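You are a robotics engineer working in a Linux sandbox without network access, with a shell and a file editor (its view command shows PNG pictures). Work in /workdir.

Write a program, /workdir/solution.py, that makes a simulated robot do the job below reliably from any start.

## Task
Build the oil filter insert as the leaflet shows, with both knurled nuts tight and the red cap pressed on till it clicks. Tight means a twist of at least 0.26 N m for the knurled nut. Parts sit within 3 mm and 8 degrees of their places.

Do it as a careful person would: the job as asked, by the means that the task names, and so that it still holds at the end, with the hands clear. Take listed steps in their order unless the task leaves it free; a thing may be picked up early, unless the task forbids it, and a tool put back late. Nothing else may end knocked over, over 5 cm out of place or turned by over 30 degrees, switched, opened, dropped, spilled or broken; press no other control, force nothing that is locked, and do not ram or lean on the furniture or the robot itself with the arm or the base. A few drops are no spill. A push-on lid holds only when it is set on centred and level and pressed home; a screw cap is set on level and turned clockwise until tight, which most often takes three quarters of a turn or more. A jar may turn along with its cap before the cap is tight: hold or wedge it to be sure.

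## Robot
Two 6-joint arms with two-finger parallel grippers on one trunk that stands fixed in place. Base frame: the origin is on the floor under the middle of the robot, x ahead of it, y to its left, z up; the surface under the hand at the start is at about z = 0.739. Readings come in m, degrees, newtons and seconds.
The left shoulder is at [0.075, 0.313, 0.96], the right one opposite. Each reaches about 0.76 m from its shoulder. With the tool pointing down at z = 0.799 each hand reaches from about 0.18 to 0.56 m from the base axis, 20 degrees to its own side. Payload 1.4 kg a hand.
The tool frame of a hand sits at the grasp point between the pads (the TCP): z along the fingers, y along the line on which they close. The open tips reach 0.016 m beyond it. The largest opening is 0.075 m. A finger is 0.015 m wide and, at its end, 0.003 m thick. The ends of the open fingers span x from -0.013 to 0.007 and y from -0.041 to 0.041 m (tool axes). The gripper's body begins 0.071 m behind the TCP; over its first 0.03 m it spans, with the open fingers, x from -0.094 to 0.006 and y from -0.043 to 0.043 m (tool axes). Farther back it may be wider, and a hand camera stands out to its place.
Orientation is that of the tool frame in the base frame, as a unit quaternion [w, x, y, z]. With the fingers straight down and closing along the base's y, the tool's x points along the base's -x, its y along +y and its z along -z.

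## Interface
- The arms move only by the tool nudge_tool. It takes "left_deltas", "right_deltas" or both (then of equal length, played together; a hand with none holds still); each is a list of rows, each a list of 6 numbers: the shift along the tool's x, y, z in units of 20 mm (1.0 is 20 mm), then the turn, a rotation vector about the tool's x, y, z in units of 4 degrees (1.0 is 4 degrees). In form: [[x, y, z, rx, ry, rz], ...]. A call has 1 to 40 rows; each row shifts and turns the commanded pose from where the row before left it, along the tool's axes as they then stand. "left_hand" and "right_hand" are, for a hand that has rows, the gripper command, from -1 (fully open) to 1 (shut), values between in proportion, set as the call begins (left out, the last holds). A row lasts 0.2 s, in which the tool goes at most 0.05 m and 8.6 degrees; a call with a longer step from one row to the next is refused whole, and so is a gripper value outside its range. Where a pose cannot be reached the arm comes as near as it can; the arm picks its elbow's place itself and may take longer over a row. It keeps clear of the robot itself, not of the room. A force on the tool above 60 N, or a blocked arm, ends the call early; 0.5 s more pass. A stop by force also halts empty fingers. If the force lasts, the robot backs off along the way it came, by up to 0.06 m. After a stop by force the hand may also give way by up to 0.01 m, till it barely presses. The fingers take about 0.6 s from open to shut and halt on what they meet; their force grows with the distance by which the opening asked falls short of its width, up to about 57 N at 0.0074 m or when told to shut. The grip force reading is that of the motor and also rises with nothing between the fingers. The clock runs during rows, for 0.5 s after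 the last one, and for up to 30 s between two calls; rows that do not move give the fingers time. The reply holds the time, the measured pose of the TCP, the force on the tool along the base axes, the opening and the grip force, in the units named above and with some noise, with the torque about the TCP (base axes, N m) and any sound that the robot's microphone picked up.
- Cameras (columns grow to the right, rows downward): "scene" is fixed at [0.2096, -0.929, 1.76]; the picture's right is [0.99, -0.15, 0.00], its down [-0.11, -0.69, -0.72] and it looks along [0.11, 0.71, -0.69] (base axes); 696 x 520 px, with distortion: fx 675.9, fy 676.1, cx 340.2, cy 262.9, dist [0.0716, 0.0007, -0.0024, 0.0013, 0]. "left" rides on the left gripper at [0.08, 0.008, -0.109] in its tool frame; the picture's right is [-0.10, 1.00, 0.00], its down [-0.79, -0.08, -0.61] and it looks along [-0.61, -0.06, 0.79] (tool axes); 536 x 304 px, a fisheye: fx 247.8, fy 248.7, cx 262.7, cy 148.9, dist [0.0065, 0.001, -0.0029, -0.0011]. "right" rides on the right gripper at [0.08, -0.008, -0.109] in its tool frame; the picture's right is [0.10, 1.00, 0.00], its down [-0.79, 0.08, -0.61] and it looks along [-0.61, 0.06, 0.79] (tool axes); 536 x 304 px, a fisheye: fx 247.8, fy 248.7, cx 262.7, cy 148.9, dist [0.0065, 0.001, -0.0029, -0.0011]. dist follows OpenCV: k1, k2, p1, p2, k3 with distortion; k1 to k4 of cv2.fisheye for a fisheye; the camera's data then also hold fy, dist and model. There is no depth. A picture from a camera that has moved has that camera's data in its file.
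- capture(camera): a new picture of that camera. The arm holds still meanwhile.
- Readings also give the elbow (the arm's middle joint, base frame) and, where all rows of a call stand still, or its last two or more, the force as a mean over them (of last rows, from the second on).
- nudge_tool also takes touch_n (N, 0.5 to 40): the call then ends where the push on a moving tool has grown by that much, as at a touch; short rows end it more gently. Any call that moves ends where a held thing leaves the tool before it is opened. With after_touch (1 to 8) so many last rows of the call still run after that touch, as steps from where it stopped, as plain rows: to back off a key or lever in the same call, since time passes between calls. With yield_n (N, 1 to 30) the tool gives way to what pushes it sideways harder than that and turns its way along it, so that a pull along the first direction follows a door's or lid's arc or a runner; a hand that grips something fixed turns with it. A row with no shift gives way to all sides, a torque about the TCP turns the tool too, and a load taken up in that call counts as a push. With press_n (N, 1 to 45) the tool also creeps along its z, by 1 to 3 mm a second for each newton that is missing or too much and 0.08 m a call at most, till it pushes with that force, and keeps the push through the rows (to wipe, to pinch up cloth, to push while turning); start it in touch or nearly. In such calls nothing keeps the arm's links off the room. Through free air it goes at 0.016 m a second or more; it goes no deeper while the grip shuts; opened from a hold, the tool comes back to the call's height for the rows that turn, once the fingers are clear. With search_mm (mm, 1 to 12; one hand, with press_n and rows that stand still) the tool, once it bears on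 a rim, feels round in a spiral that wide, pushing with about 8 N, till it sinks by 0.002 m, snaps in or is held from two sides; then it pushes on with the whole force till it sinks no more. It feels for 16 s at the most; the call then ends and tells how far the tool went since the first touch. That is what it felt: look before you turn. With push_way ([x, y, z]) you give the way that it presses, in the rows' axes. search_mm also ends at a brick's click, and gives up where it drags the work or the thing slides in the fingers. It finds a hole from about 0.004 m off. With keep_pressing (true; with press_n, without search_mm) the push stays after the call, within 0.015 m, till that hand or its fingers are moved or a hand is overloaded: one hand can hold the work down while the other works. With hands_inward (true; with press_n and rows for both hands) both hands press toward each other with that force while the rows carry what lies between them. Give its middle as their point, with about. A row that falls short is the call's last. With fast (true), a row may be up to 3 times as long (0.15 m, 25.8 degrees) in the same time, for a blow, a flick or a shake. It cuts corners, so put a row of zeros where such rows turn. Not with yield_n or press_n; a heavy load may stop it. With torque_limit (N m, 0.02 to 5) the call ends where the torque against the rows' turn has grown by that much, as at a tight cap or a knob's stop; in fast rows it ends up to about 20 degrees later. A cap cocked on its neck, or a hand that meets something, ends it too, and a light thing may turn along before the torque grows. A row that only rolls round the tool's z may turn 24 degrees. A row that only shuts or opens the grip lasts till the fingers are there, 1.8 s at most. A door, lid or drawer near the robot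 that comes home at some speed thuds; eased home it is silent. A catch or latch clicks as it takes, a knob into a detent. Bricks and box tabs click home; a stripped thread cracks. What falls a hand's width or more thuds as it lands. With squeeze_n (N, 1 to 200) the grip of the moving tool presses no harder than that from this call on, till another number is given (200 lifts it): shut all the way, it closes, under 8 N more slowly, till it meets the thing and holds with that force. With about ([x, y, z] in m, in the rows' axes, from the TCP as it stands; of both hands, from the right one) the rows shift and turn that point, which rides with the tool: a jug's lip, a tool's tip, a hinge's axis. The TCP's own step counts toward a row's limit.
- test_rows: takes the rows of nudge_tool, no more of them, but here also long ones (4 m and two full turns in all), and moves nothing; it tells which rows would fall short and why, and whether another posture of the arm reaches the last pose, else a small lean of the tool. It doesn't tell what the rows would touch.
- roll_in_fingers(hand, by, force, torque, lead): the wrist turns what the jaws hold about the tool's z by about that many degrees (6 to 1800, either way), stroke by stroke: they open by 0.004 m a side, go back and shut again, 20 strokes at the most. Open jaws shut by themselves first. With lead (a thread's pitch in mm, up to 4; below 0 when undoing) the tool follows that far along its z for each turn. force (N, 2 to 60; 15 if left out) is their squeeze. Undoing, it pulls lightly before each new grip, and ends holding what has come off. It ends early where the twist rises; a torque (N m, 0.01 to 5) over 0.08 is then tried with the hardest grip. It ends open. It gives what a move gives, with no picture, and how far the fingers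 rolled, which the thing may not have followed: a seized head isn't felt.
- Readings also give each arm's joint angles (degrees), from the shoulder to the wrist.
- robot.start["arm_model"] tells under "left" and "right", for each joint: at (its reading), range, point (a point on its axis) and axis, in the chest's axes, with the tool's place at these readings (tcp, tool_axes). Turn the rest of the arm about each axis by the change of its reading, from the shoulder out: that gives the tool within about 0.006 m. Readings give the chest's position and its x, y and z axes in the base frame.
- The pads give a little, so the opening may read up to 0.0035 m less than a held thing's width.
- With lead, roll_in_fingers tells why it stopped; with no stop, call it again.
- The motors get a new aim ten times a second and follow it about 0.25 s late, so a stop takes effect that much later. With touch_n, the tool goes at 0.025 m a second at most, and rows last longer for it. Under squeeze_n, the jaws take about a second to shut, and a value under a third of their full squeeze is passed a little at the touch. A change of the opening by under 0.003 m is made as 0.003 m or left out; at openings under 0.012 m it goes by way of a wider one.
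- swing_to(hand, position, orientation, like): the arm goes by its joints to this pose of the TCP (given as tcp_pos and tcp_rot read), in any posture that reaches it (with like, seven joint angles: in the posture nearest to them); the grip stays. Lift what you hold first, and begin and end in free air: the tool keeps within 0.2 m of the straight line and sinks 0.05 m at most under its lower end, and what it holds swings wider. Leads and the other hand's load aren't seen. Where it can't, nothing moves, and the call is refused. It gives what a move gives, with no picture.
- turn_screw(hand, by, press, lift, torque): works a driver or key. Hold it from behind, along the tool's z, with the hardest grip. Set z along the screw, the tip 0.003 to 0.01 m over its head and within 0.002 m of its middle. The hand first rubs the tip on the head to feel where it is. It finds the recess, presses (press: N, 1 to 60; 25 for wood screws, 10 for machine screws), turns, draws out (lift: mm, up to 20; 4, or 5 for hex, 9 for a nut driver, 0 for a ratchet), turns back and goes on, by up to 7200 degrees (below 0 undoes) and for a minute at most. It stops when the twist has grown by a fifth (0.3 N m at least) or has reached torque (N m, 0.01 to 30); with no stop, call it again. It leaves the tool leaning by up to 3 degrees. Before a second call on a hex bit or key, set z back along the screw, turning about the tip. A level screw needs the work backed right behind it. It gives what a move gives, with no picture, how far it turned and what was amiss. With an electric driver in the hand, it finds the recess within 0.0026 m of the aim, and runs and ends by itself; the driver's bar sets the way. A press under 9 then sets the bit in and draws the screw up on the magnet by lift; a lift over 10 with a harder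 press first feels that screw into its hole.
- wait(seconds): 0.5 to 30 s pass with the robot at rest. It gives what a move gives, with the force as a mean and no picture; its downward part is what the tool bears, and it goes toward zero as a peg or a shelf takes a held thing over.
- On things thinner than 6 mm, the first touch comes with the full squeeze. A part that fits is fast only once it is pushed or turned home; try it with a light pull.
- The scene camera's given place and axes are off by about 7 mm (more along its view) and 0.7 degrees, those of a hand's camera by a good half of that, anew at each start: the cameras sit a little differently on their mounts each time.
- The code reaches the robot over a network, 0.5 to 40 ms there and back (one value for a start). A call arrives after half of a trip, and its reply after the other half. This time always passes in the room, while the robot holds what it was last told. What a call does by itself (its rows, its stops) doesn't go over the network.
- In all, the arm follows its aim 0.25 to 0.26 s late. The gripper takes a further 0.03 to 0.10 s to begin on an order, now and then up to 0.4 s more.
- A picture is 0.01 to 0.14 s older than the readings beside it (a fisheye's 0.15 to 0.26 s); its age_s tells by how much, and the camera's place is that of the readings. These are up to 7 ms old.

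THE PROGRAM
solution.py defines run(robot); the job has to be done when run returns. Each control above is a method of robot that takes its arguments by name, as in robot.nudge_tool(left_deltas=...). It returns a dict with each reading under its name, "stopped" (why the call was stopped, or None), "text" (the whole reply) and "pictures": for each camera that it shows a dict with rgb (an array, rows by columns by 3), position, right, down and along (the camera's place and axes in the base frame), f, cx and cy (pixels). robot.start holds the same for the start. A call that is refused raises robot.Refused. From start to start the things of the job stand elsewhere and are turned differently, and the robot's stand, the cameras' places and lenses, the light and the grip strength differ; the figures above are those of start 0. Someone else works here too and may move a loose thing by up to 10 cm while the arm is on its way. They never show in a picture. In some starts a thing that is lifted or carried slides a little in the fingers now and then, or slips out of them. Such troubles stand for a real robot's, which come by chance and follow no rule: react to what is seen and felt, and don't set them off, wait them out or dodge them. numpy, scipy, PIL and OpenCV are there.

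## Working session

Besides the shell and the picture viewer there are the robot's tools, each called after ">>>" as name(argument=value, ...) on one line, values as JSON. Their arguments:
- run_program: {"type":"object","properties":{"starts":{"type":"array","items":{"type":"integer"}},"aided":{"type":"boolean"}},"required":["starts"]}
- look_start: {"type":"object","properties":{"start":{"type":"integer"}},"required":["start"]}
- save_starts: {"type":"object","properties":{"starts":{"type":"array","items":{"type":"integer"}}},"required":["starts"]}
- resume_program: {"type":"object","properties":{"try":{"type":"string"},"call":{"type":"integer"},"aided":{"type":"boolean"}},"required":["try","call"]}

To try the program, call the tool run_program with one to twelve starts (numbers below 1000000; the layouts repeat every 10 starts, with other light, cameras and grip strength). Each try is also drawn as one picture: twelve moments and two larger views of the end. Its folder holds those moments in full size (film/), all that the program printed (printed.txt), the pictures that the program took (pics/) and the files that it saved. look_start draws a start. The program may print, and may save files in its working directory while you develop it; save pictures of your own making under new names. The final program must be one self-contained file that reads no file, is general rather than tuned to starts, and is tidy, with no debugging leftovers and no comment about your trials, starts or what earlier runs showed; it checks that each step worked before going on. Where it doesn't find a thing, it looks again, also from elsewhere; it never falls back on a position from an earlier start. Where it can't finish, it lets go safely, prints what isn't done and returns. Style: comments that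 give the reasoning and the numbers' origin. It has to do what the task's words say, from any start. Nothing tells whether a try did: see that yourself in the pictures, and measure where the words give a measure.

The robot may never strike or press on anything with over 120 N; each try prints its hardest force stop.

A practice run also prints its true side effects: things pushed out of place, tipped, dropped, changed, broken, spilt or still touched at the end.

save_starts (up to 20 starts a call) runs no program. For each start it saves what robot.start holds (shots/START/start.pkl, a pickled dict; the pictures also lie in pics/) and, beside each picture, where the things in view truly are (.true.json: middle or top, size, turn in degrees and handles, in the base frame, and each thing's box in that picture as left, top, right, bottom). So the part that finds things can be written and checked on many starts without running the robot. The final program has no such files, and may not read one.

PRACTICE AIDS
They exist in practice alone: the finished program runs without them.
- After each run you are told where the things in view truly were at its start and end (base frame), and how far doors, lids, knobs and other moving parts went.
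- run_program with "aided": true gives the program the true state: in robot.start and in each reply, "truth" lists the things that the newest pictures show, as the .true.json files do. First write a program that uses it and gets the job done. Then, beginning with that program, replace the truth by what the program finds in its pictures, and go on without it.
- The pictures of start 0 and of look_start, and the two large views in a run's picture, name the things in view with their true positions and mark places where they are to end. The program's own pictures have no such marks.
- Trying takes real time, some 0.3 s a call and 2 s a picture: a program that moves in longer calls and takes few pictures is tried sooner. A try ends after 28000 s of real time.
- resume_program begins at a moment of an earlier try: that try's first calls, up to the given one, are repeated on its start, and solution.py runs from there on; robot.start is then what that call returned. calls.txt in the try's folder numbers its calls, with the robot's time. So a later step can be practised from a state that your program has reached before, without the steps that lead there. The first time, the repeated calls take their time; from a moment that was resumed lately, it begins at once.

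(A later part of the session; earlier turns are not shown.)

```bash
cd /workdir && sed -n 180,232p src/b_vision.py; cat src/d_hand.py src/e_model.py src/f_arm.py
```

```text
    return poses[total.argmax()] if count else T, total.max() / max(count, 1)


class Fit:
    """Lays an outline on the edges in the views, starting at the pose start.

    outline_of(view, T) gives the visible outline; prior is the inverse covariance (6 x 6) of the
    pose about expected. Afterwards T is the pose, support the share of the outline that has an
    edge within a pixel, and H and g are the normal equations of the pictures alone at T.
    """
    PIXEL = 0.45  # neighbouring points err together, so this is about twice their scatter

    def __init__(self, views, outline_of, expected, prior, start=None, windows=(5, 3, 2, 1.5, 1.5)):
        self.T = expected if start is None else start
        self.H, self.g, self.support, self.count = np.zeros((6, 6)), np.zeros(6), 0.0, 0
        for window in windows:
            rows = []
            for view in views:
                outline = outline_of(view, self.T)
                if len(outline):
                    found, sure, rate = find_edges(view, outline, window)
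                    rows.append(np.c_[found, sure, rate, np.cross(outline[:, :3] - self.T[:3, 3], rate)])
            if not rows:
                return
            rows = np.vstack(rows)
            found, sure, J = rows[:, 0], rows[:, 1], rows[:, 2:]
            pull, step = prior @ offset(expected, self.T), np.zeros(6)
            for scale in np.linspace(0.8, 0.4, 5) * window:
                weight = sure / (1 + ((found - J @ step) / scale) ** 2) ** 2 / self.PIXEL ** 2
                self.H = J.T @ (J * weight[:, None])
                step = np.linalg.solve(self.H + prior, J.T @ (weight * found) + pull)
            self.T = moved(self.T, step)
            left = found - J @ step
            self.g = J.T @ (weight * left)
            self.count, self.support = len(left), float((sure * (abs(left) < 1)).mean())


def belief(shift, tilt, R=np.eye(3)):
    """Inverse covariance of a pose from its spreads along and about the axes R."""
    P = np.zeros((6, 6))
    P[:3, :3] = R / np.broadcast_to(shift, 3) ** 2 @ R.T
    P[3:, 3:] = R / np.broadcast_to(tilt, 3) ** 2 @ R.T
    return P


class Chart:
    """The views laid flat on the level plane at height z and averaged.

    Only what lies at that height falls on the same spot in all of them. An edge is kept as a
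    complex number with twice its normal's angle, so that it adds up whichever side is brighter.
    """
    STEP, BLOCK = 1.25 * MM, 4  # a pixel covers 1.4 mm of the bench from 0.35 m



# ---------------------------------------------------------------- the hand
# Tool frame, mm. The spans are those of the robot's description; the fingers' taper, the
# camera's stalk and the motor were measured in pictures of one hand taken by the other.

OPEN = 75 * MM
FINGER = np.array([  # corners of one finger: x, thickness from the pad outward, z
    [4, 0, 16], [-3, -0.6, 16], [4, 2, 16], [-3, 2, 16], [7, 0, 8], [7, 3, 8], [7, 23, -54],
    [7, 23, -66], [7, 3, -66], [-90, 3, -66], [-90, 23, -66], [-90, 3, -60], [-90, 23, -60]]) * MM
FINGERTIP = np.array([4, 0, 16]) * MM  # the edge with which the shut, leaning hand touches a level top
BODY = grid([-94, 7], [-43, 43], [-60, -125]) * MM
FINGER_EDGES = np.array([  # the edges of a finger that the hand's camera sees against the room
    [[7, 2.4, 11], [7, 5.9, -8]], [[7, 6.6, -14], [7, 15.1, -34]], [[-8, -0.6, 9], [-52, 2.6, -36]]]) * MM


def hand_blockers(width, camera):
    """Fingers and body as convex pieces (rows of plane equations) in the camera's frame."""
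    pieces = [(FINGER + EY * width / 2) * [1, side, 1] for side in (-1, 1)] + [BODY]
    planes = [ConvexHull(apply(inv(camera), corners)).equations for corners in pieces]
    return [np.unique(p.round(6), axis=0) - [0, 0, 0, 0.5 * MM] for p in planes]


def finger_outline(width):
    edges = []
    for side in (-1, 1):
        for (a, b), out in zip(FINGER_EDGES, (1, 1, -1)):
            a, b = ((p + EY * width / 2) * [1, side, 1] for p in (a, b))
            edges.append(line_edge(a, b, EY * side * out, 1, 1.5 * MM))
    return np.vstack(edges)


# For clearance the hand is a set of balls: rows of x, y, z and radius.
FINGER_BALLS = np.vstack([  # z, thickness there, and the x of both edges
    ball_row([front - t / 2, t / 2, z], [back + t / 2, t / 2, z], t / 2, count)
    for z, t, front, back, count in [
        (14.5, 3, 5, -4, 2), (9, 3.2, 7, -9, 3), (2, 4.4, 7, -16, 4), (-6, 5.8, 7, -24, 5),
        (-15, 7.5, 7, -33, 5), (-25, 11, 7, -43, 5), (-36, 16, 7, -56, 5), (-52, 23, 7, -95, 7)]]) * MM
BODY_BALLS = np.vstack(
    [ball_row([1, -38, z], [1, 38, z], 6, 7) for z in (-70, -95)]                    # the rail's edges
    + [ball_row([x, -28, -84], [x, 28, -84], 18, 3) for x in (-15, -46, -78)]        # the rail
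    + [ball_row([-44, 0, -120], [-44, 0, -170], 38, 3),                              # the motors
       ball_row([0, 0, -122], [66, 0, -122], 10, 6),                                 # the stalk
       ball_row([88, -9, -120], [88, 9, -120], 17, 3)]) * MM                         # the camera


def hand_balls(width):
    finger = FINGER_BALLS + [0, width / 2, 0, 0]
    return np.vstack([finger, finger * [1, -1, 1, 1], BODY_BALLS])

# ---------------------------------------------------------------- calibration

class ArmModel:
    """Where an arm's tool and camera truly are in the world, given its joint readings.

    Unknown are the arm's stand (6), the zero of each joint (6), the camera's place on the tool (6)
    and the sag of the pitch joints (3). They are fitted to sightings of the base and the fingers.
    """
    SPREAD = np.r_[[60 * MM] * 2, 12 * MM, [0.5 * DEG] * 2, 6 * DEG, [1 * DEG] * 3, [3 * DEG] * 3,
                   [5 * MM] * 3, [0.6 * DEG] * 3, [1.5 * DEG] * 3]
    PLAY = 0.07 * DEG  # what stays unexplained at each joint, from one posture to the next

    def __init__(self, stand, mount):
        self.given_stand, self.given_mount = stand, mount
        self.x, self.sightings, self.fingers = np.zeros(21), [], []
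        self.trim, self.trim_at = np.zeros(6), np.zeros(6)
        self.solve()

    def bend(self, q):
        """True joint angles less their readings. The trim only holds near where it was seen."""
        bend = self.x[6:12] + self.trim * np.exp(-((q - self.trim_at) ** 2).sum(-1, keepdims=True)
                                                 / (12 * DEG) ** 2)
        bend[..., 1:4] += self.x[18:] * sag_levers(q)
        return bend

    def links(self, q):
        T, points, axes = chain(q + self.bend(q))
        return self.stand @ T, apply(self.stand, points), axes @ self.stand[:3, :3].T

    def tool(self, q):
        return self.links(q)[0]

    def camera(self, q):
        return self.tool(q) @ self.mount

    def joints(self, T):
        """The readings at which the tool is at T, and the least room that a joint then has."""
        true = joints_for(inv(self.stand) @ T)
        q = true - self.bend(true - self.x[6:12])
        # The elbow is straight at 14 degrees. Toward there the readings stray from this model by up
        # to 1 cm, beginning ten degrees sooner for each degree by which the wrist's pitch reads off.
        stretched = max(22 * DEG, 19 * DEG + 10 * self.x[9], 10 * DEG - 10 * self.x[9])
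        elbow = np.minimum(q, true)[..., 2] - min(stretched, 70 * DEG)
        return q, np.minimum(np.minimum(q - JOINT_LOW, JOINT_HIGH - q).min(-1), elbow / 3)

    def rates(self, q):
        """How the base would seem to move with each unknown (6 x 21), and the covariance of
        that motion which comes from the joints' play."""
        T, points, axes = self.links(q)
        joints = motion_per_joint(points, axes, 0)
        frames = ((np.eye(3), self.stand[:3, 3]), (T[:3, :3], point(T, self.mount[:3, 3])))
        stand, mount = (np.c_[np.vstack([R, 0 * R]), motion_per_joint(at, R.T, 0)] for R, at in frames)
        J = np.c_[stand, joints, mount, joints[:, 1:4] * sag_levers(q)]
        return J, joints @ joints.T * self.PLAY ** 2

    def base_belief(self, q):
        J, play = self.rates(q)
        return np.linalg.inv(J @ self.covariance @ J.T + 2 * play + np.eye(6) * 1e-8)

    def news(self, q):
        """How much a sighting of the base from q would tell."""
        J, play = self.rates(q)
        play += np.eye(6) * 1e-7
        return np.linalg.slogdet(J @ self.covariance @ J.T + play)[1] - np.linalg.slogdet(play)[1]

    def add_base(self, q, camera, fit):
        self.sightings.append((q, inv(camera) @ fit.T, fit.H, fit.g))
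        self.solve()

    def add_fingers(self, camera, fit):
        self.fingers.append((inv(camera) @ fit.T, fit.H, fit.g))
        self.solve()

    def solve(self):
        self.trim = np.zeros(6)
        for _ in range(3):
            self.stand = moved(self.given_stand, self.x[:6])
            self.mount = moved(self.given_mount, self.x[12:18])
            A = np.diag(self.SPREAD ** -2)
            b = A @ self.x
            for seen, H, g in self.fingers:
                J = np.c_[np.zeros((6, 12)), np.eye(6), np.zeros((6, 3))]
                J[:3, 15:18] = np.cross(np.eye(3), -self.mount[:3, 3]).T
                soft = np.linalg.inv(np.eye(6) + H @ FINGER_DOUBT)
                A += J.T @ soft @ H @ J
                b += J.T @ soft @ (H @ offset(self.mount @ seen, np.eye(4)) + g)
            for q, seen, H, g in self.sightings:
                J, play = self.rates(q)
                soft = np.linalg.inv(np.eye(6) + H @ play)
                pull = soft @ (H @ offset(self.camera(q) @ seen, np.eye(4)) + g)
                A += J.T @ soft @ H @ J
                b += J.T @ pull
            self.covariance = np.linalg.inv(A)
            self.x = self.x - self.covariance @ b
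        if self.sightings:
            self.trim, self.trim_at = -self.PLAY ** 2 * J[:, 6:12].T @ pull, q


FINGER_DOUBT = np.diag(np.r_[0.3 * MM, 0.2 * MM, 0.7 * MM, [0.25 * DEG] * 3] ** 2)


def coarse_base(view, reach):
    """The base's rough pose, at most reach from the world's origin, by its nine dark holes."""
    holes = np.c_[np.vstack([SOCKETS, [0, 0]]), np.full(9, DISC_TOP)]
    radii = np.array([0, 1, 1, 1, 1]) * np.r_[[12.5] * 8, 20][:, None] * MM
    spots = holes[:, None] + radii[..., None] * ring(1.0, 4)[[0, 0, 1, 2, 3]]
    side = np.arange(-reach, reach + MM, 3 * MM)
    shifts = grid(side, side, [0.0])
    grey = cv2.GaussianBlur(view.light.mean(2), (0, 0), 1.2) + DARKNESS
    best = (-np.inf, None)
    for yaw, nearer in itertools.product(np.arange(-15, 16, 5) * DEG, (-0.08, 0, 0.08)):
        T = upright(nearer * view.eye, yaw)
        light = sample(grey, view.pixels(apply(T, spots) + shifts[:, None, None]))
        score = np.clip(1 - light[..., 0] / np.sort(light[..., 1:])[..., 1], -0.5, 1).mean(1)
        if score.max() > best[0]:
            best = (score.max(), shifted(T, shifts[score.argmax()]))
    return best[1]

# ---------------------------------------------------------------- one arm

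class Arm:
    """Moves one arm in the world. Postures q are joint readings, with the right arm's signs."""
    ROW_SHIFT, ROW_TURN = 28 * MM, 6 * DEG  # well inside a row's limits of 50 mm and 8.6 degrees
    # Friction lets a motor trail its aim by up to SLACK, and its gears let the link trail the
    # motor by up to LASH. Both were measured by moving the joints to and fro.
    SLACK = np.array([0.12, 0.3, 0.2, 0.17, 0.17, 0.15]) * DEG
    LASH = np.array([0.115, 0, 0, 0, 0.07, 0.04]) * DEG
    STIFFNESS = np.array([80, 80, 80, 10, 10, 10])  # N m per radian, from torque against deflection
    REST = 3  # still rows at the end of a move; with fewer the arm is still swinging when read

    def __init__(self, robot, name, world):
        self.robot, self.name, self.side = robot, name, 1 if name == "left" else -1
        self.foot = np.array(robot.start["chest position"]) + [0.06, 0.3 * self.side, 0]
        self.lash, self.opening = np.zeros(6), OPEN
        self.load = 0.0  # the upward force on the held thing, or with the fingertips, that the aim allows for
        self.heard = ""
        self.read(robot.start)
        self.forget_aim()
        self.first_picture = robot.start["pictures"][name]
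        mount = inv(self.read_pose) @ given_pose(self.first_picture)
        self.model = ArmModel(pose(self.foot - world), mount)
        self.held, self.grip = None, None  # the thing in the fingers, and its pose in the tool's frame

    def read(self, reply):
        """Takes in a reply. Joint angles and tool pose are both rounded, so they are merged."""
        self.reply = reply
        self.width = reply[self.name + "_width"]
        self.heard += reply.get("heard") or ""
        w, *xyz = reply[self.name + "_tcp_rot"]
        self.read_pose = pose(reply[self.name + "_tcp_pos"], Rotation.from_quat([*xyz, w]).as_matrix())
        q = np.delete(reply[self.name + "_joint angles"], 2) * DEG
        if self.side > 0:
            q = q * [-1, 1, 1, 1, -1, -1] + [0, 0, 0, 0, np.pi, 0]
        T, points, axes = chain(q)
        J = motion_per_joint(points, axes, T[:3, 3])
        rounding = np.diag(np.r_[[0.1 * MM] * 3, [0.04 * DEG] * 3] ** 2) / (0.035 * DEG) ** 2
        self.motors = q + J.T @ np.linalg.solve(J @ J.T + rounding, offset(self.read_pose, shifted(T, self.foot)))

    @property
    def q(self):
        return self.motors - self.lash

    @property
    def lead(self):
        return self.slack + self.lash

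    @property
    def tool(self):
        return self.model.tool(self.q)

    @property
    def carried(self):
        return self.tool @ self.grip

    def send(self, postures, opening=None, **options):
        """One row for each posture. Tells whether a torque limit ended the move."""
        if opening is not None:
            self.opening = opening
            options[self.name + "_hand"] = float(np.clip(1 - 2 * opening / OPEN, -1, 1))
        for first in range(0, len(postures), 40):
            part = np.vstack([self.aim, postures[first:first + 40]])
            T = chain(part)[0]
            steps = inv(T[:-1]) @ T[1:]
            rows = np.c_[steps[:, :3, 3] / (20 * MM), rot_log(steps[:, :3, :3]) / (4 * DEG)]
            options[self.name + "_deltas"] = rows.round(5).tolist()
            before = self.motors
            try:
                self.read(self.robot.nudge_tool(**options))
            except self.robot.Refused as refusal:
                raise Trouble(f"the {self.name} arm refused a move: {refusal}") from refusal
            self.take_up(part, before)
            stopped = self.reply["stopped"]
            if stopped:
                self.forget_aim()
            self.check_hold()
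            if stopped and "torque_limit" not in options:
                raise Trouble(f"the {self.name} arm was {stopped}")
            if stopped:
                return True
        return False

    def check_hold(self):
        if self.held and self.width < 6 * MM:
            name, self.held, self.load = self.held.shape.name, None, 0.0
            raise Trouble(f"the {name} slipped out of the fingers")

    def take_up(self, aims, before):
        """Keeps track of slack and lash along a path of aims, which moved the motors from before."""
        path = []
        for aim in aims[1:]:
            self.aim, self.slack = aim, np.clip(self.slack + aim - self.aim, -self.SLACK, self.SLACK)
            path.append(aim - self.slack)
        for step in np.diff([before, *(path - path[-1] + self.motors)], axis=0):
            self.lash = np.clip(self.lash + step, -self.LASH, self.LASH)

    def forget_aim(self):
        """After a stop, the robot aims at where the arm is."""
        self.aim, (self.slack, self.droop) = self.motors, np.zeros((2, 6))
        self.load = max(self.load, 0.0)

    def strain(self, q):
        """How far the soft joints give way to the load at the posture q."""
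        T, points, axes = self.model.links(q)
        at = point(T @ self.grip, self.held.shape.height / 2 * EZ) if self.held else point(T, FINGERTIP)
        return motion_per_joint(points, axes, at)[2] * self.load / self.STIFFNESS

    @property
    def meant(self):
        """The posture that the aim stands for; droop is by how much the arm misses it."""
        return self.aim - self.lead - self.strain(self.q)

    @property
    def target(self):
        """Where the tool would be if nothing but the load acted on it."""
        return self.model.tool(self.meant - self.droop)

    def bear(self, load, step=1.0):
        """Takes up a load by step newtons a row, without moving. A load below 0 presses down."""
        rows, unloaded = int(abs(load - self.load) / step) + 2, self.aim - self.strain(self.q)
        self.load = load
        ramp = list(np.linspace(self.aim, unloaded + self.strain(self.q), rows))
        return self.send(ramp[1:] + ramp[-1:] * self.REST)

    def push(self, force):
        """Presses down with that force for a moment. Kept up, more than 30 N count as a blocked arm."""
        load, unloaded = self.load, self.aim - self.strain(self.q)
        self.load = -force
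        peak, self.load = unloaded + self.strain(self.q), load
        self.send(self.rows_to(self.aim, peak) + [peak] + self.rows_to(peak, self.aim) + [self.aim] * self.REST)

    def rest(self, rows=1, **options):
        return self.send([self.aim] * rows, **options)

    def rows_to(self, a, b):
        """Postures from a to b that start and end gently."""
        T = chain(np.linspace(a, b, 9))[0]
        steps = inv(T[:-1]) @ T[1:]
        count = 8 * max(norm(steps[:, :3, 3], axis=1).max() / self.ROW_SHIFT,
                        norm(rot_log(steps[:, :3, :3]), axis=1).max() / self.ROW_TURN)
        speed = np.r_[0.3, 0.7, np.ones(int(count)), 0.7, 0.3]
        return list(a + np.outer(np.cumsum(speed) / speed.sum(), b - a))

    def follow(self, corners, **options):
        """Goes through free air by way of these postures."""
        corners = [self.aim, *(q + self.strain(q) for q in corners)]
        rows = [q for a, b in zip(corners, corners[1:]) for q in self.rows_to(a, b)]
        self.send(rows + rows[-1:] * self.REST, **options)
        if abs(self.q - self.meant).max() > 4 * DEG:
            self.forget_aim()
            raise Trouble(f"the {self.name} arm fell short")
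        # The robot's own aim is not told, and rounding lets this copy of it drift.
        self.aim = self.aim + (0.1 if self.held else 0.4) * (self.q - self.meant)
        self.droop = self.meant - self.q

    def line(self, T, start, step):
        """Poses along the straight line from the pose start to T."""
        d = offset(T, start)
        count = int(max(norm(d[:3]) / step, norm(d[3:]) / self.ROW_TURN) + 0.999) or 1
        return [moved(start, d * k / count) for k in range(1, count + 1)]

    def trace(self, poses, **options):
        """Takes the tool through the poses, one a row, with the aim leading by the dead band."""
        q, room = self.model.joints(np.array([self.target, *poses]))
        if room[1:].min() < min(room[0], 0) - 1 * DEG:
            raise Trouble(f"the {self.name} arm does not reach there")
        rows, lead, most = [], self.lead, self.SLACK + self.LASH
        for posture, step in zip(q[1:], np.diff(q, axis=0)):
            lead = np.clip(lead + 8 * step, -most, most)
            rows.append(self.meant + posture - q[0] + lead + self.strain(posture))
        return self.send(rows + rows[-1:] * self.REST, **options)

    def glide(self, T, step=8 * MM, **options):
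        """Goes along a straight line to T, by at most step a row."""
        return self.trace(self.line(T, self.target, step), **options)

    def approach(self, T, legs, back=None):
        """Glides to T through free air. Every call ends half a millimetre off at random, so the
        droop is averaged over stops at these distances (mm) before T; going back would add slack."""
        back = unit(self.target[:3, 3] - T[:3, 3]) if back is None else back
        for count, left in enumerate((*legs, 0)):
            self.glide(shifted(T, back * left * MM))
            self.droop = self.droop + (self.meant - self.q - self.droop) / (1.4 + 0.5 * count)

    def view(self, picture):
        return View(picture, self.model.camera(self.q), hand_blockers(self.width, self.model.mount))

    def look(self):
        """A new picture. It is a quarter of a second old, so the arm first stands that long."""
        self.read(self.robot.wait(seconds=0.5))
        self.check_hold()
        return self.view(self.robot.capture(camera=self.name)["pictures"][self.name])

    def balls(self, q, width, loaded=True):
        """The hand, the arm's links and the held thing as balls in the world, for each posture."""
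        T, points, _ = self.model.links(q)
        own = hand_balls(width)
        if self.held and loaded:
            load = self.held.shape.balls
            own = np.vstack([own, np.c_[apply(self.grip, load[:, :3]), load[:, 3]]])
        centres = np.concatenate([apply(T, own[:, :3]), LINK_BALLS @ points[..., 1:5, :]], -2)
        return centres, np.r_[own[:, 3], [45 * MM] * len(LINK_BALLS)]


# Balls on the links, as blends of shoulder, elbow, wrist and the hand's hub.
LINK_BALLS = np.vstack([np.linspace([0.4, 0.6, 0, 0], [0, 1, 0, 0], 2),
                        np.linspace([0, 0.8, 0.2, 0], [0, 0, 1, 0], 5), [0, 0, 0.5, 0.5]])
```

```bash
cd /workdir && cat src/g_space.py src/h_a_search.py src/i_plan.py
```

```text
# ---------------------------------------------------------------- clearance and routes

def post_gaps(centres, radii, posts):
    """The least gap between each set of balls (sets x balls x 3) and each post, up to 4 cm."""
    gaps = np.full((len(centres), len(posts)), 40 * MM)
    x, y, z = np.moveaxis(centres.astype(np.float32), -1, 0)
    reach = (radii + 40 * MM).astype(np.float32)
    for k, (px, py, yaw, length, width, radius, top) in enumerate(posts.tolist()):
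        size = reach + (radius + np.hypot(length, width))
        i, j = np.nonzero((z - reach < top) & (abs(x - px) < size) & (abs(y - py) < size))
        if len(i):
            dx, dy, up = x[i, j] - px, y[i, j] - py, z[i, j] - top
            u = abs(dx * np.cos(yaw) + dy * np.sin(yaw)) - length
            v = abs(dy * np.cos(yaw) - dx * np.sin(yaw)) - width
            out = corner_gap(u, v) - radius
            np.minimum.at(gaps[:, k], i, corner_gap(out, up) - radii[j])
    return gaps


def corner_gap(u, v):
    return np.hypot(np.maximum(u, 0), np.maximum(v, 0)) + np.minimum(np.maximum(u, v), 0)


class Space:
    """The room that an arm has among the posts and beside the other arm."""
    APART = 30 * MM  # the robot stops short of its own limbs at about half of this

    def __init__(self, arm, posts, other=None, loaded=True):
        self.arm, self.posts, self.other, self.loaded = arm, posts, other, loaded
        self.others = None
        if other:
            centres, radii = other.balls(other.q, other.width)
            self.others = centres[radii > 7 * MM], radii[radii > 7 * MM] + self.APART

    def beside(self, thing):
        return Space(self.arm, np.vstack([self.posts, thing.shape.posts(thing.T)]), self.other, False)

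    def gaps(self, q, width):
        """For each posture: the gap to each post, under the fingers, under the rest, to the other arm."""
        centres, radii = self.arm.balls(q, width, self.loaded)
        under = centres[..., 2] - radii
        fingers = 2 * len(FINGER_BALLS)
        apart = np.full(len(q), 40 * MM)
        if self.others:
            big = radii > 7 * MM
            between = cdist(centres[:, big].reshape(-1, 3), self.others[0]) - self.others[1]
            apart = (between.min(1).reshape(len(q), -1) - radii[big]).min(1)
        return np.c_[post_gaps(centres, radii, self.posts), under[:, :fingers].min(1),
                     under[:, fingers:].min(1), apart]

    def clearance(self, q, width):
        return self.gaps(np.atleast_2d(q), width).min(1)

    def route(self, goal, width, rng):
        """Corner postures of a short clear way to goal, as wide as can be had, or None.

        Near its two ends the way may be as tight as these ends are."""
        ends = np.array([self.arm.q, goal])
        tight = self.clearance(ends, width) - 2 * MM

        def advance(a, b):
            """How much of the straight leg from a to b is clear (0 to 1)."""
            leg = np.linspace(a, b, int(stride(a, b) / (8 * MM)) + 3)[1:]
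            wanted = np.minimum((tight + 0.1 * stride(leg[:, None], ends)).min(1), margin * MM)
            return np.logical_and.accumulate(self.clearance(leg, width) >= wanted).mean()

        for count, margin in ((30, 22), (100, 14), (250, 9), (700, 5)):
            way = joined_trees(ends, self.cloud(ends, count, rng), advance)
            if way:
                return shortened(shortened(way[::-1], advance)[::-1], advance)[1:]
        return None

    def cloud(self, ends, count, rng):
        """Postures straight above and behind the two ends, and count more about the way between."""
        poses = [shifted(T, (up * EZ - back * unit(T[:3, 2] * [1, 1, 0])) * MM)
                 for back, up in grid([0, 30, 90], [170, 100, 45]) for T in self.arm.model.tool(ends)]
        T = self.arm.model.tool(ends[0] + np.outer(rng.uniform(-0.3, 1.3, count).clip(0, 1), ends[1] - ends[0]))
        size = rng.uniform(0.3, 1, (count, 1))
        shift = rng.uniform([-0.16, -0.1, -0.03], [0.05, 0.1, 0.25], (count, 3)) * size
        swing = Rotation.from_rotvec(rng.normal([0, -0.2, 0], [0.2, 0.3, 0.4], (count, 3)) * size)
        q, room = self.arm.model.joints(np.vstack([poses, pose(T[:, :3, 3] + shift, swing.as_matrix() @ T[:, :3, :3])]))
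        return q[room > 1 * DEG]


def stride(a, b):
    """About how far the hand goes between two postures."""
    return norm((a - b) * [0.55, 0.5, 0.45, 0.28, 0.22, 0.14], axis=-1)


def joined_trees(ends, cloud, advance):
    """Grows a tree of clear legs from each end, by turns toward the cloud and toward each other."""
    def grow(tree, target):
        branch = tree[np.argmin(stride(np.array([branch[-1] for branch in tree]), target))]
        share = advance(branch[-1], target)
        if share > 0:
            branch = branch + [branch[-1] + (target - branch[-1]) * (1 if share == 1 else 0.8 * share)]
            tree.append(branch)
        return branch, share == 1

    trees = [[[end]] for end in ends]
    for target, side in itertools.product([ends[1], *cloud], (0, 1)):
        branch, _ = grow(trees[side], target)
        other, met = grow(trees[1 - side], branch[-1])
        if met:
            return (branch + other[-2::-1])[::1 - 2 * side]
    return None


def shortened(way, advance):
    """The way with each corner put as far along it as a clear leg reaches."""
    marks = [way[0]] + [q for a, b in zip(way, way[1:]) for q in np.linspace(a, b, int(stride(a, b) / 0.06) + 2)[1:]]
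    kept = [0]
    while kept[-1] < len(marks) - 1:
        at = kept[-1]
        kept.append(next((k for k in range(len(marks) - 1, at + 1, -1) if advance(marks[at], marks[k]) == 1), at + 1))
    return [marks[k] for k in kept]


# ---------------------------------------------------------------- parts that have fallen

def contrasts(view, blur):
    """Two complex numbers for each pixel: its edge, with twice the normal's angle, and the way in
    which the colour gets cooler. Steel is cooler than wood; brass, bronze and red are warmer."""
    gx, gy = view.slopes()
    slope = gx + 1j * gy
    edge, cooler = (slope * slope).mean(2), slope[..., 2] - slope[..., 0]
    both = np.dstack([edge / (abs(edge) + 0.1 ** 2), cooler / np.hypot(abs(cooler), 0.12)])
    inside = view.framed(np.dstack(np.meshgrid(*map(np.arange, view.size))), 4)[..., None]
    return cv2.GaussianBlur(both.view(np.float32) * inside, (0, 0), blur) * inside


def rim_contrast(view, shape, middles, axes, blur):
    """How well each point of a shape's rim shows, for many middles and axes. Pixels are complex here."""
    z, radius, angle, warmth = np.float32(shape.rim.T)
    marks = middles[:, None] + axes[:, None] * [[-0.5], [0], [0.5]] * shape.height
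    marks, t = np.complex64(view.pixels(marks) @ [1, 1j]), 2 * z / float(shape.height) - 1
    way = unit(marks[:, 2:] - marks[:, :1])
    far = np.float32(norm(middles - view.eye, axis=1, keepdims=True))
    roundness = np.float32(abs(((middles - view.eye) * axes).sum(1, keepdims=True))) / far + 1e-3
    uv = marks @ np.array([t * (t - 1) / 2, 1 - t * t, t * (t + 1) / 2])
    uv += way * float(view.focus[0]) / far * radius * (1j * np.cos(angle) + roundness * np.sin(angle))
    undo = np.conj(way * (1j * roundness * np.cos(angle) + np.sin(angle)))
    undo /= abs(undo) + 1e-12
    found = sample(contrasts(view, blur), np.stack([uv.real, uv.imag], -1)).view(np.complex64)
    return ((found[..., 0] * undo + warmth * found[..., 1]) * undo).real


class Search:
    """Seeks a part that rests in any way between the corners low and high: on the bench, on one of
    the posts, or with an end on each. Random guesses are scored, and the best are varied."""
    CELL = 5 * MM

    def __init__(self, views, low, high, posts, fences, columns):
        axes = [np.arange(a, b, self.CELL) for a, b in zip(low, high)]
        self.views, self.low, self.size, self.spots = views, np.array(low), list(map(len, axes)), grid(*axes, [-0.1])
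        over = lambda posts: post_gaps(self.spots[:, None], np.zeros(1), posts)
        # Nothing stays on top of a narrow post, so that is put out of sight.
        tops = np.where(posts[:, 4] + posts[:, 5] > 15 * MM, posts[:, 6], 1.0)
        self.ground, fenced = ((over(posts) < 4 * MM) * tops).max(1), over(fences).min(1) < -15 * MM
        self.spots[:, 2] = self.ground + 12 * MM
        self.seen = np.array([v.sees(self.spots, columns) & (norm(self.spots - v.eye, axis=1) < 0.5) for v in views])
        # Guesses go where all views show some contrast.
        busy = [sample(cv2.GaussianBlur(norm(contrasts(v, 0.5), axis=2), (0, 0), 6), v.pixels(self.spots)) for v in views]
        count = self.seen.sum(0)
        self.odds = np.exp(2 * (self.seen * np.log(np.add(busy, 0.01))).sum(0) / np.maximum(count, 1))
        self.odds = self.odds * (count > 1) * ~fenced + 1e-9

    def cell(self, P):
        steps = np.round((P[..., :2] - self.low) / self.CELL).astype(np.int32)
        return np.ravel_multi_index(np.moveaxis(steps, -1, 0), self.size, "clip")

    def laid(self, shape, guesses):
        """Poses for rows of x, y, yaw and rest. A part lies on the highest line that joins a point of
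        the ground before its middle with one behind."""
        spans = np.linspace(0.04, 0.44, 5) * max(shape.height, 2 * shape.radius)
        reach = turn(2, guesses[:, 2])[:, :2, 0] * spans[:, None, None]
        before, behind = (zip(spans, self.ground[self.cell(guesses[:, :2] + side * reach)]) for side in (1, -1))
        level, slope = np.full((2, len(guesses)), -1.0)
        for (a, front), (b, back) in itertools.product(before, behind):
            middle = (front * b + back * a) / (a + b)
            level, slope = np.maximum(level, middle), np.where(middle > level, (front - back) / (a + b), slope)
        R = turn(2, guesses[:, 2]) @ turn(1, -np.arctan(slope))
        return pose(np.c_[guesses[:, :2], level + (abs(slope) > 0.8)], R) @ np.array(shape.rests)[guesses[:, 3].astype(int)]

    def scores(self, shape, poses, blur):
        """Of two opposite points of the rim the fainter counts, so that a lone edge gains nothing."""
        cells = self.cell(apply(poses, np.outer(shape.rim[:, 0], EZ)))
        middles, total = point(poses, shape.height / 2 * EZ), np.zeros(cells.shape, np.float32)
        for view, seen in zip(self.views, self.seen):
            some = seen[cells].any(1) & (middles[:, 2] < 0.2)
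            total[some] += seen[cells[some]] * rim_contrast(view, shape, middles[some], poses[some, :3, 2], blur)
        total /= self.seen.sum(0)[cells] + 1
        return np.minimum(total[:, ::2], total[:, 1::2]).mean(1)

    def poses(self, shape, rng):
        """The likely poses, the best first."""
        count = int(np.clip(3 * len(self.spots), 12000, 60000))
        spots = self.spots[rng.choice(len(self.spots), count, p=self.odds / self.odds.sum()), :2]
        guesses = np.c_[spots, rng.uniform(0, 2 * np.pi, count), rng.integers(len(shape.rests), size=count)]
        for blur, keep, brood in ((2.5, 1000, 20), (1.5, 300, 40), (0.8, 150, 40), (0.5, 100, 1)):
            order = np.argsort(-self.scores(shape, self.laid(shape, guesses), blur))
            # Only the best of like guesses goes on, or one find would crowd out all others.
            _, firsts = np.unique(np.round(guesses[order] / [6 * MM, 6 * MM, 2, 1]), axis=0, return_index=True)
            guesses = np.repeat(guesses[order[np.sort(firsts)[:keep]]], brood, 0)
            noise = rng.normal(size=guesses.shape) * blur * (np.arange(len(guesses)) % brood > 0)[:, None]
            guesses[:, :2] += noise[:, :2] * MM + turn(2, guesses[:, 2])[:, :2, 0] * noise[:, 3:] * shape.height / 25
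            guesses[:, 2] += noise[:, 2] * 2 * MM / shape.height
        return self.laid(shape, guesses)


# ---------------------------------------------------------------- choosing grasps
# A grasp is given by the height along the part, the lean from its axis, and the spin about it.

LEANS, SPINS = np.arange(-175, 181, 5) * DEG, np.arange(48) * 7.5 * DEG
WIDE, NARROW, PINCH = 6.5 * MM, 4 * MM, 3 * MM  # between open finger and part: on taking, on letting go, at least
FREE = 8 * MM  # how far above what it sat in a part begins and ends its way
BRISK = 12 * MM  # a row's step where a part slides in its seat


def grasp_poses(shape):
    """Tool poses in the part's frame (holds x leans x spins)."""
    poses, along, beside = [], np.cos(LEANS), abs(np.sin(LEANS))
    for hold in shape.holds:
        # Near its top, a part is taken by the middle of the finger's tip; lower down, by the whole
        # pad. From the side, the tips end short of the bench on which it may lie.
        beyond = np.where(beside > 0.85, np.minimum(shape.width_at(hold) / 2 - (2 + 2 * abs(along)) * MM, 8 * MM),
                          8 * MM if hold > shape.height - 16 * MM else 14 * MM)
        tip = beyond * abs(along) + 5 * MM * beside + 2.5 * MM
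        height = np.where(along > 0, np.maximum(hold, shape.floor + tip), np.minimum(hold, shape.height - tip))
        back = pose(MM * EX + np.outer(beyond - FINGERTIP[2], EZ))
        poses.append(pose(height[:, None, None] * EZ, attitude(SPINS, LEANS[:, None])) @ back[:, None])
    return np.array(poses)


def discomfort(gaps, room):
    """0 with 6 mm to spare all round and 10 degrees at each joint; about 1 for each that is used up."""
    cost = (np.clip(1 - gaps / (6 * MM), 0, None) ** 2).sum(-1) + np.clip(1 - room / (10 * DEG), 0, None) ** 2
    return np.where((gaps.min(-1) > 0.5 * MM) & (room > 0), cost, np.inf)


def rate_poses(space, tools, rise, opening, leeway=0.0):
    """The cost of each tool pose, from which the tool also has to go straight up by rise."""
    cost = np.full(tools.shape[:-2], np.inf)
    fit = tools[..., 2, 2] < -np.cos(68 * DEG)
    q, room = space.arm.model.joints(tools[fit])
    room = np.minimum(room, space.arm.model.joints(shifted(tools[fit], rise * EZ))[1])
    fit[fit] = room > 0
    if fit.any():
        q = q[room > 0]
        # The wrist is calibrated best about its middle.
        twist = 0.04 * ((q[:, 4] - np.pi / 2) ** 2 + q[:, 5] ** 2)
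        cost[fit] = discomfort(space.gaps(q, opening) + leeway, room[room > 0]) + twist
    return cost


def rate_grasps(space, thing, gap):
    """The cost of each grasp on a thing where it is, or where it is to go. At a pinch, the hand
    may brush the bench and what is low."""
    shape = thing.shape
    space = space.beside(thing)
    leeway = np.r_[space.posts[:, 6] < DISC_TOP + 5 * MM, 1, 0, 0] * 3 * MM * (gap == PINCH)
    return np.array([rate_poses(space, thing.T @ tools, thing.depth + FREE, shape.width_at(hold) + 2 * gap, leeway)
                     for hold, tools in zip(shape.holds, grasp_poses(shape))])


def best_grasp(shape, taking, leaving):
    """The cost and the index of the grasp that suits both taking and leaving a part best."""
    alike = round(2 * np.pi / shape.period) if shape.period else len(SPINS)
    leaving = np.tile(leaving.reshape(*leaving.shape[:2], alike, -1).min(2), alike)
    # A steep hand sees the part's foot and hardly sags. A low hold gives that foot a short
    # lever, and leaves a part that slides some length to slide on.
    holds = shape.holds[:, None, None]
    cost = taking + leaving + (LEANS[:, None] - 15 * DEG) ** 2 + 4 * holds + 0.2 * (holds > shape.height - 20 * MM)
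    return cost.min(), np.unravel_index(cost.argmin(), cost.shape)


def way_out(space, T, opening):
    """A pose straight behind or above T at which the open fingers are well clear of everything."""
    lengths, options = np.arange(0, 101, 5) * MM, []
    for up, back in ((1, 0), (1, 1), (0, 1), (-0.4, 1)):
        poses = shifted(T, lengths[:, None] * unit(up * EZ - back * T[:3, 2]))
        q, room = space.arm.model.joints(poses)
        gaps = space.clearance(q, opening)
        reached = np.logical_and.accumulate(room > min(room[0], 0) - 0.8 * DEG) & (lengths > 0)
        pinched = np.maximum.accumulate(np.maximum(min(gaps[0], 4 * MM) - MM - gaps, 0))
        merit = np.minimum(gaps, 15 * MM) - 0.1 * abs(lengths - 45 * MM) + 0.01 * np.minimum(room, 5 * DEG)
        options += zip((merit - 5 * pinched)[reached], poses[reached])
    if not options:
        raise Trouble("the hand has no way out")
    return max(options, key=lambda option: option[0])[1]
```

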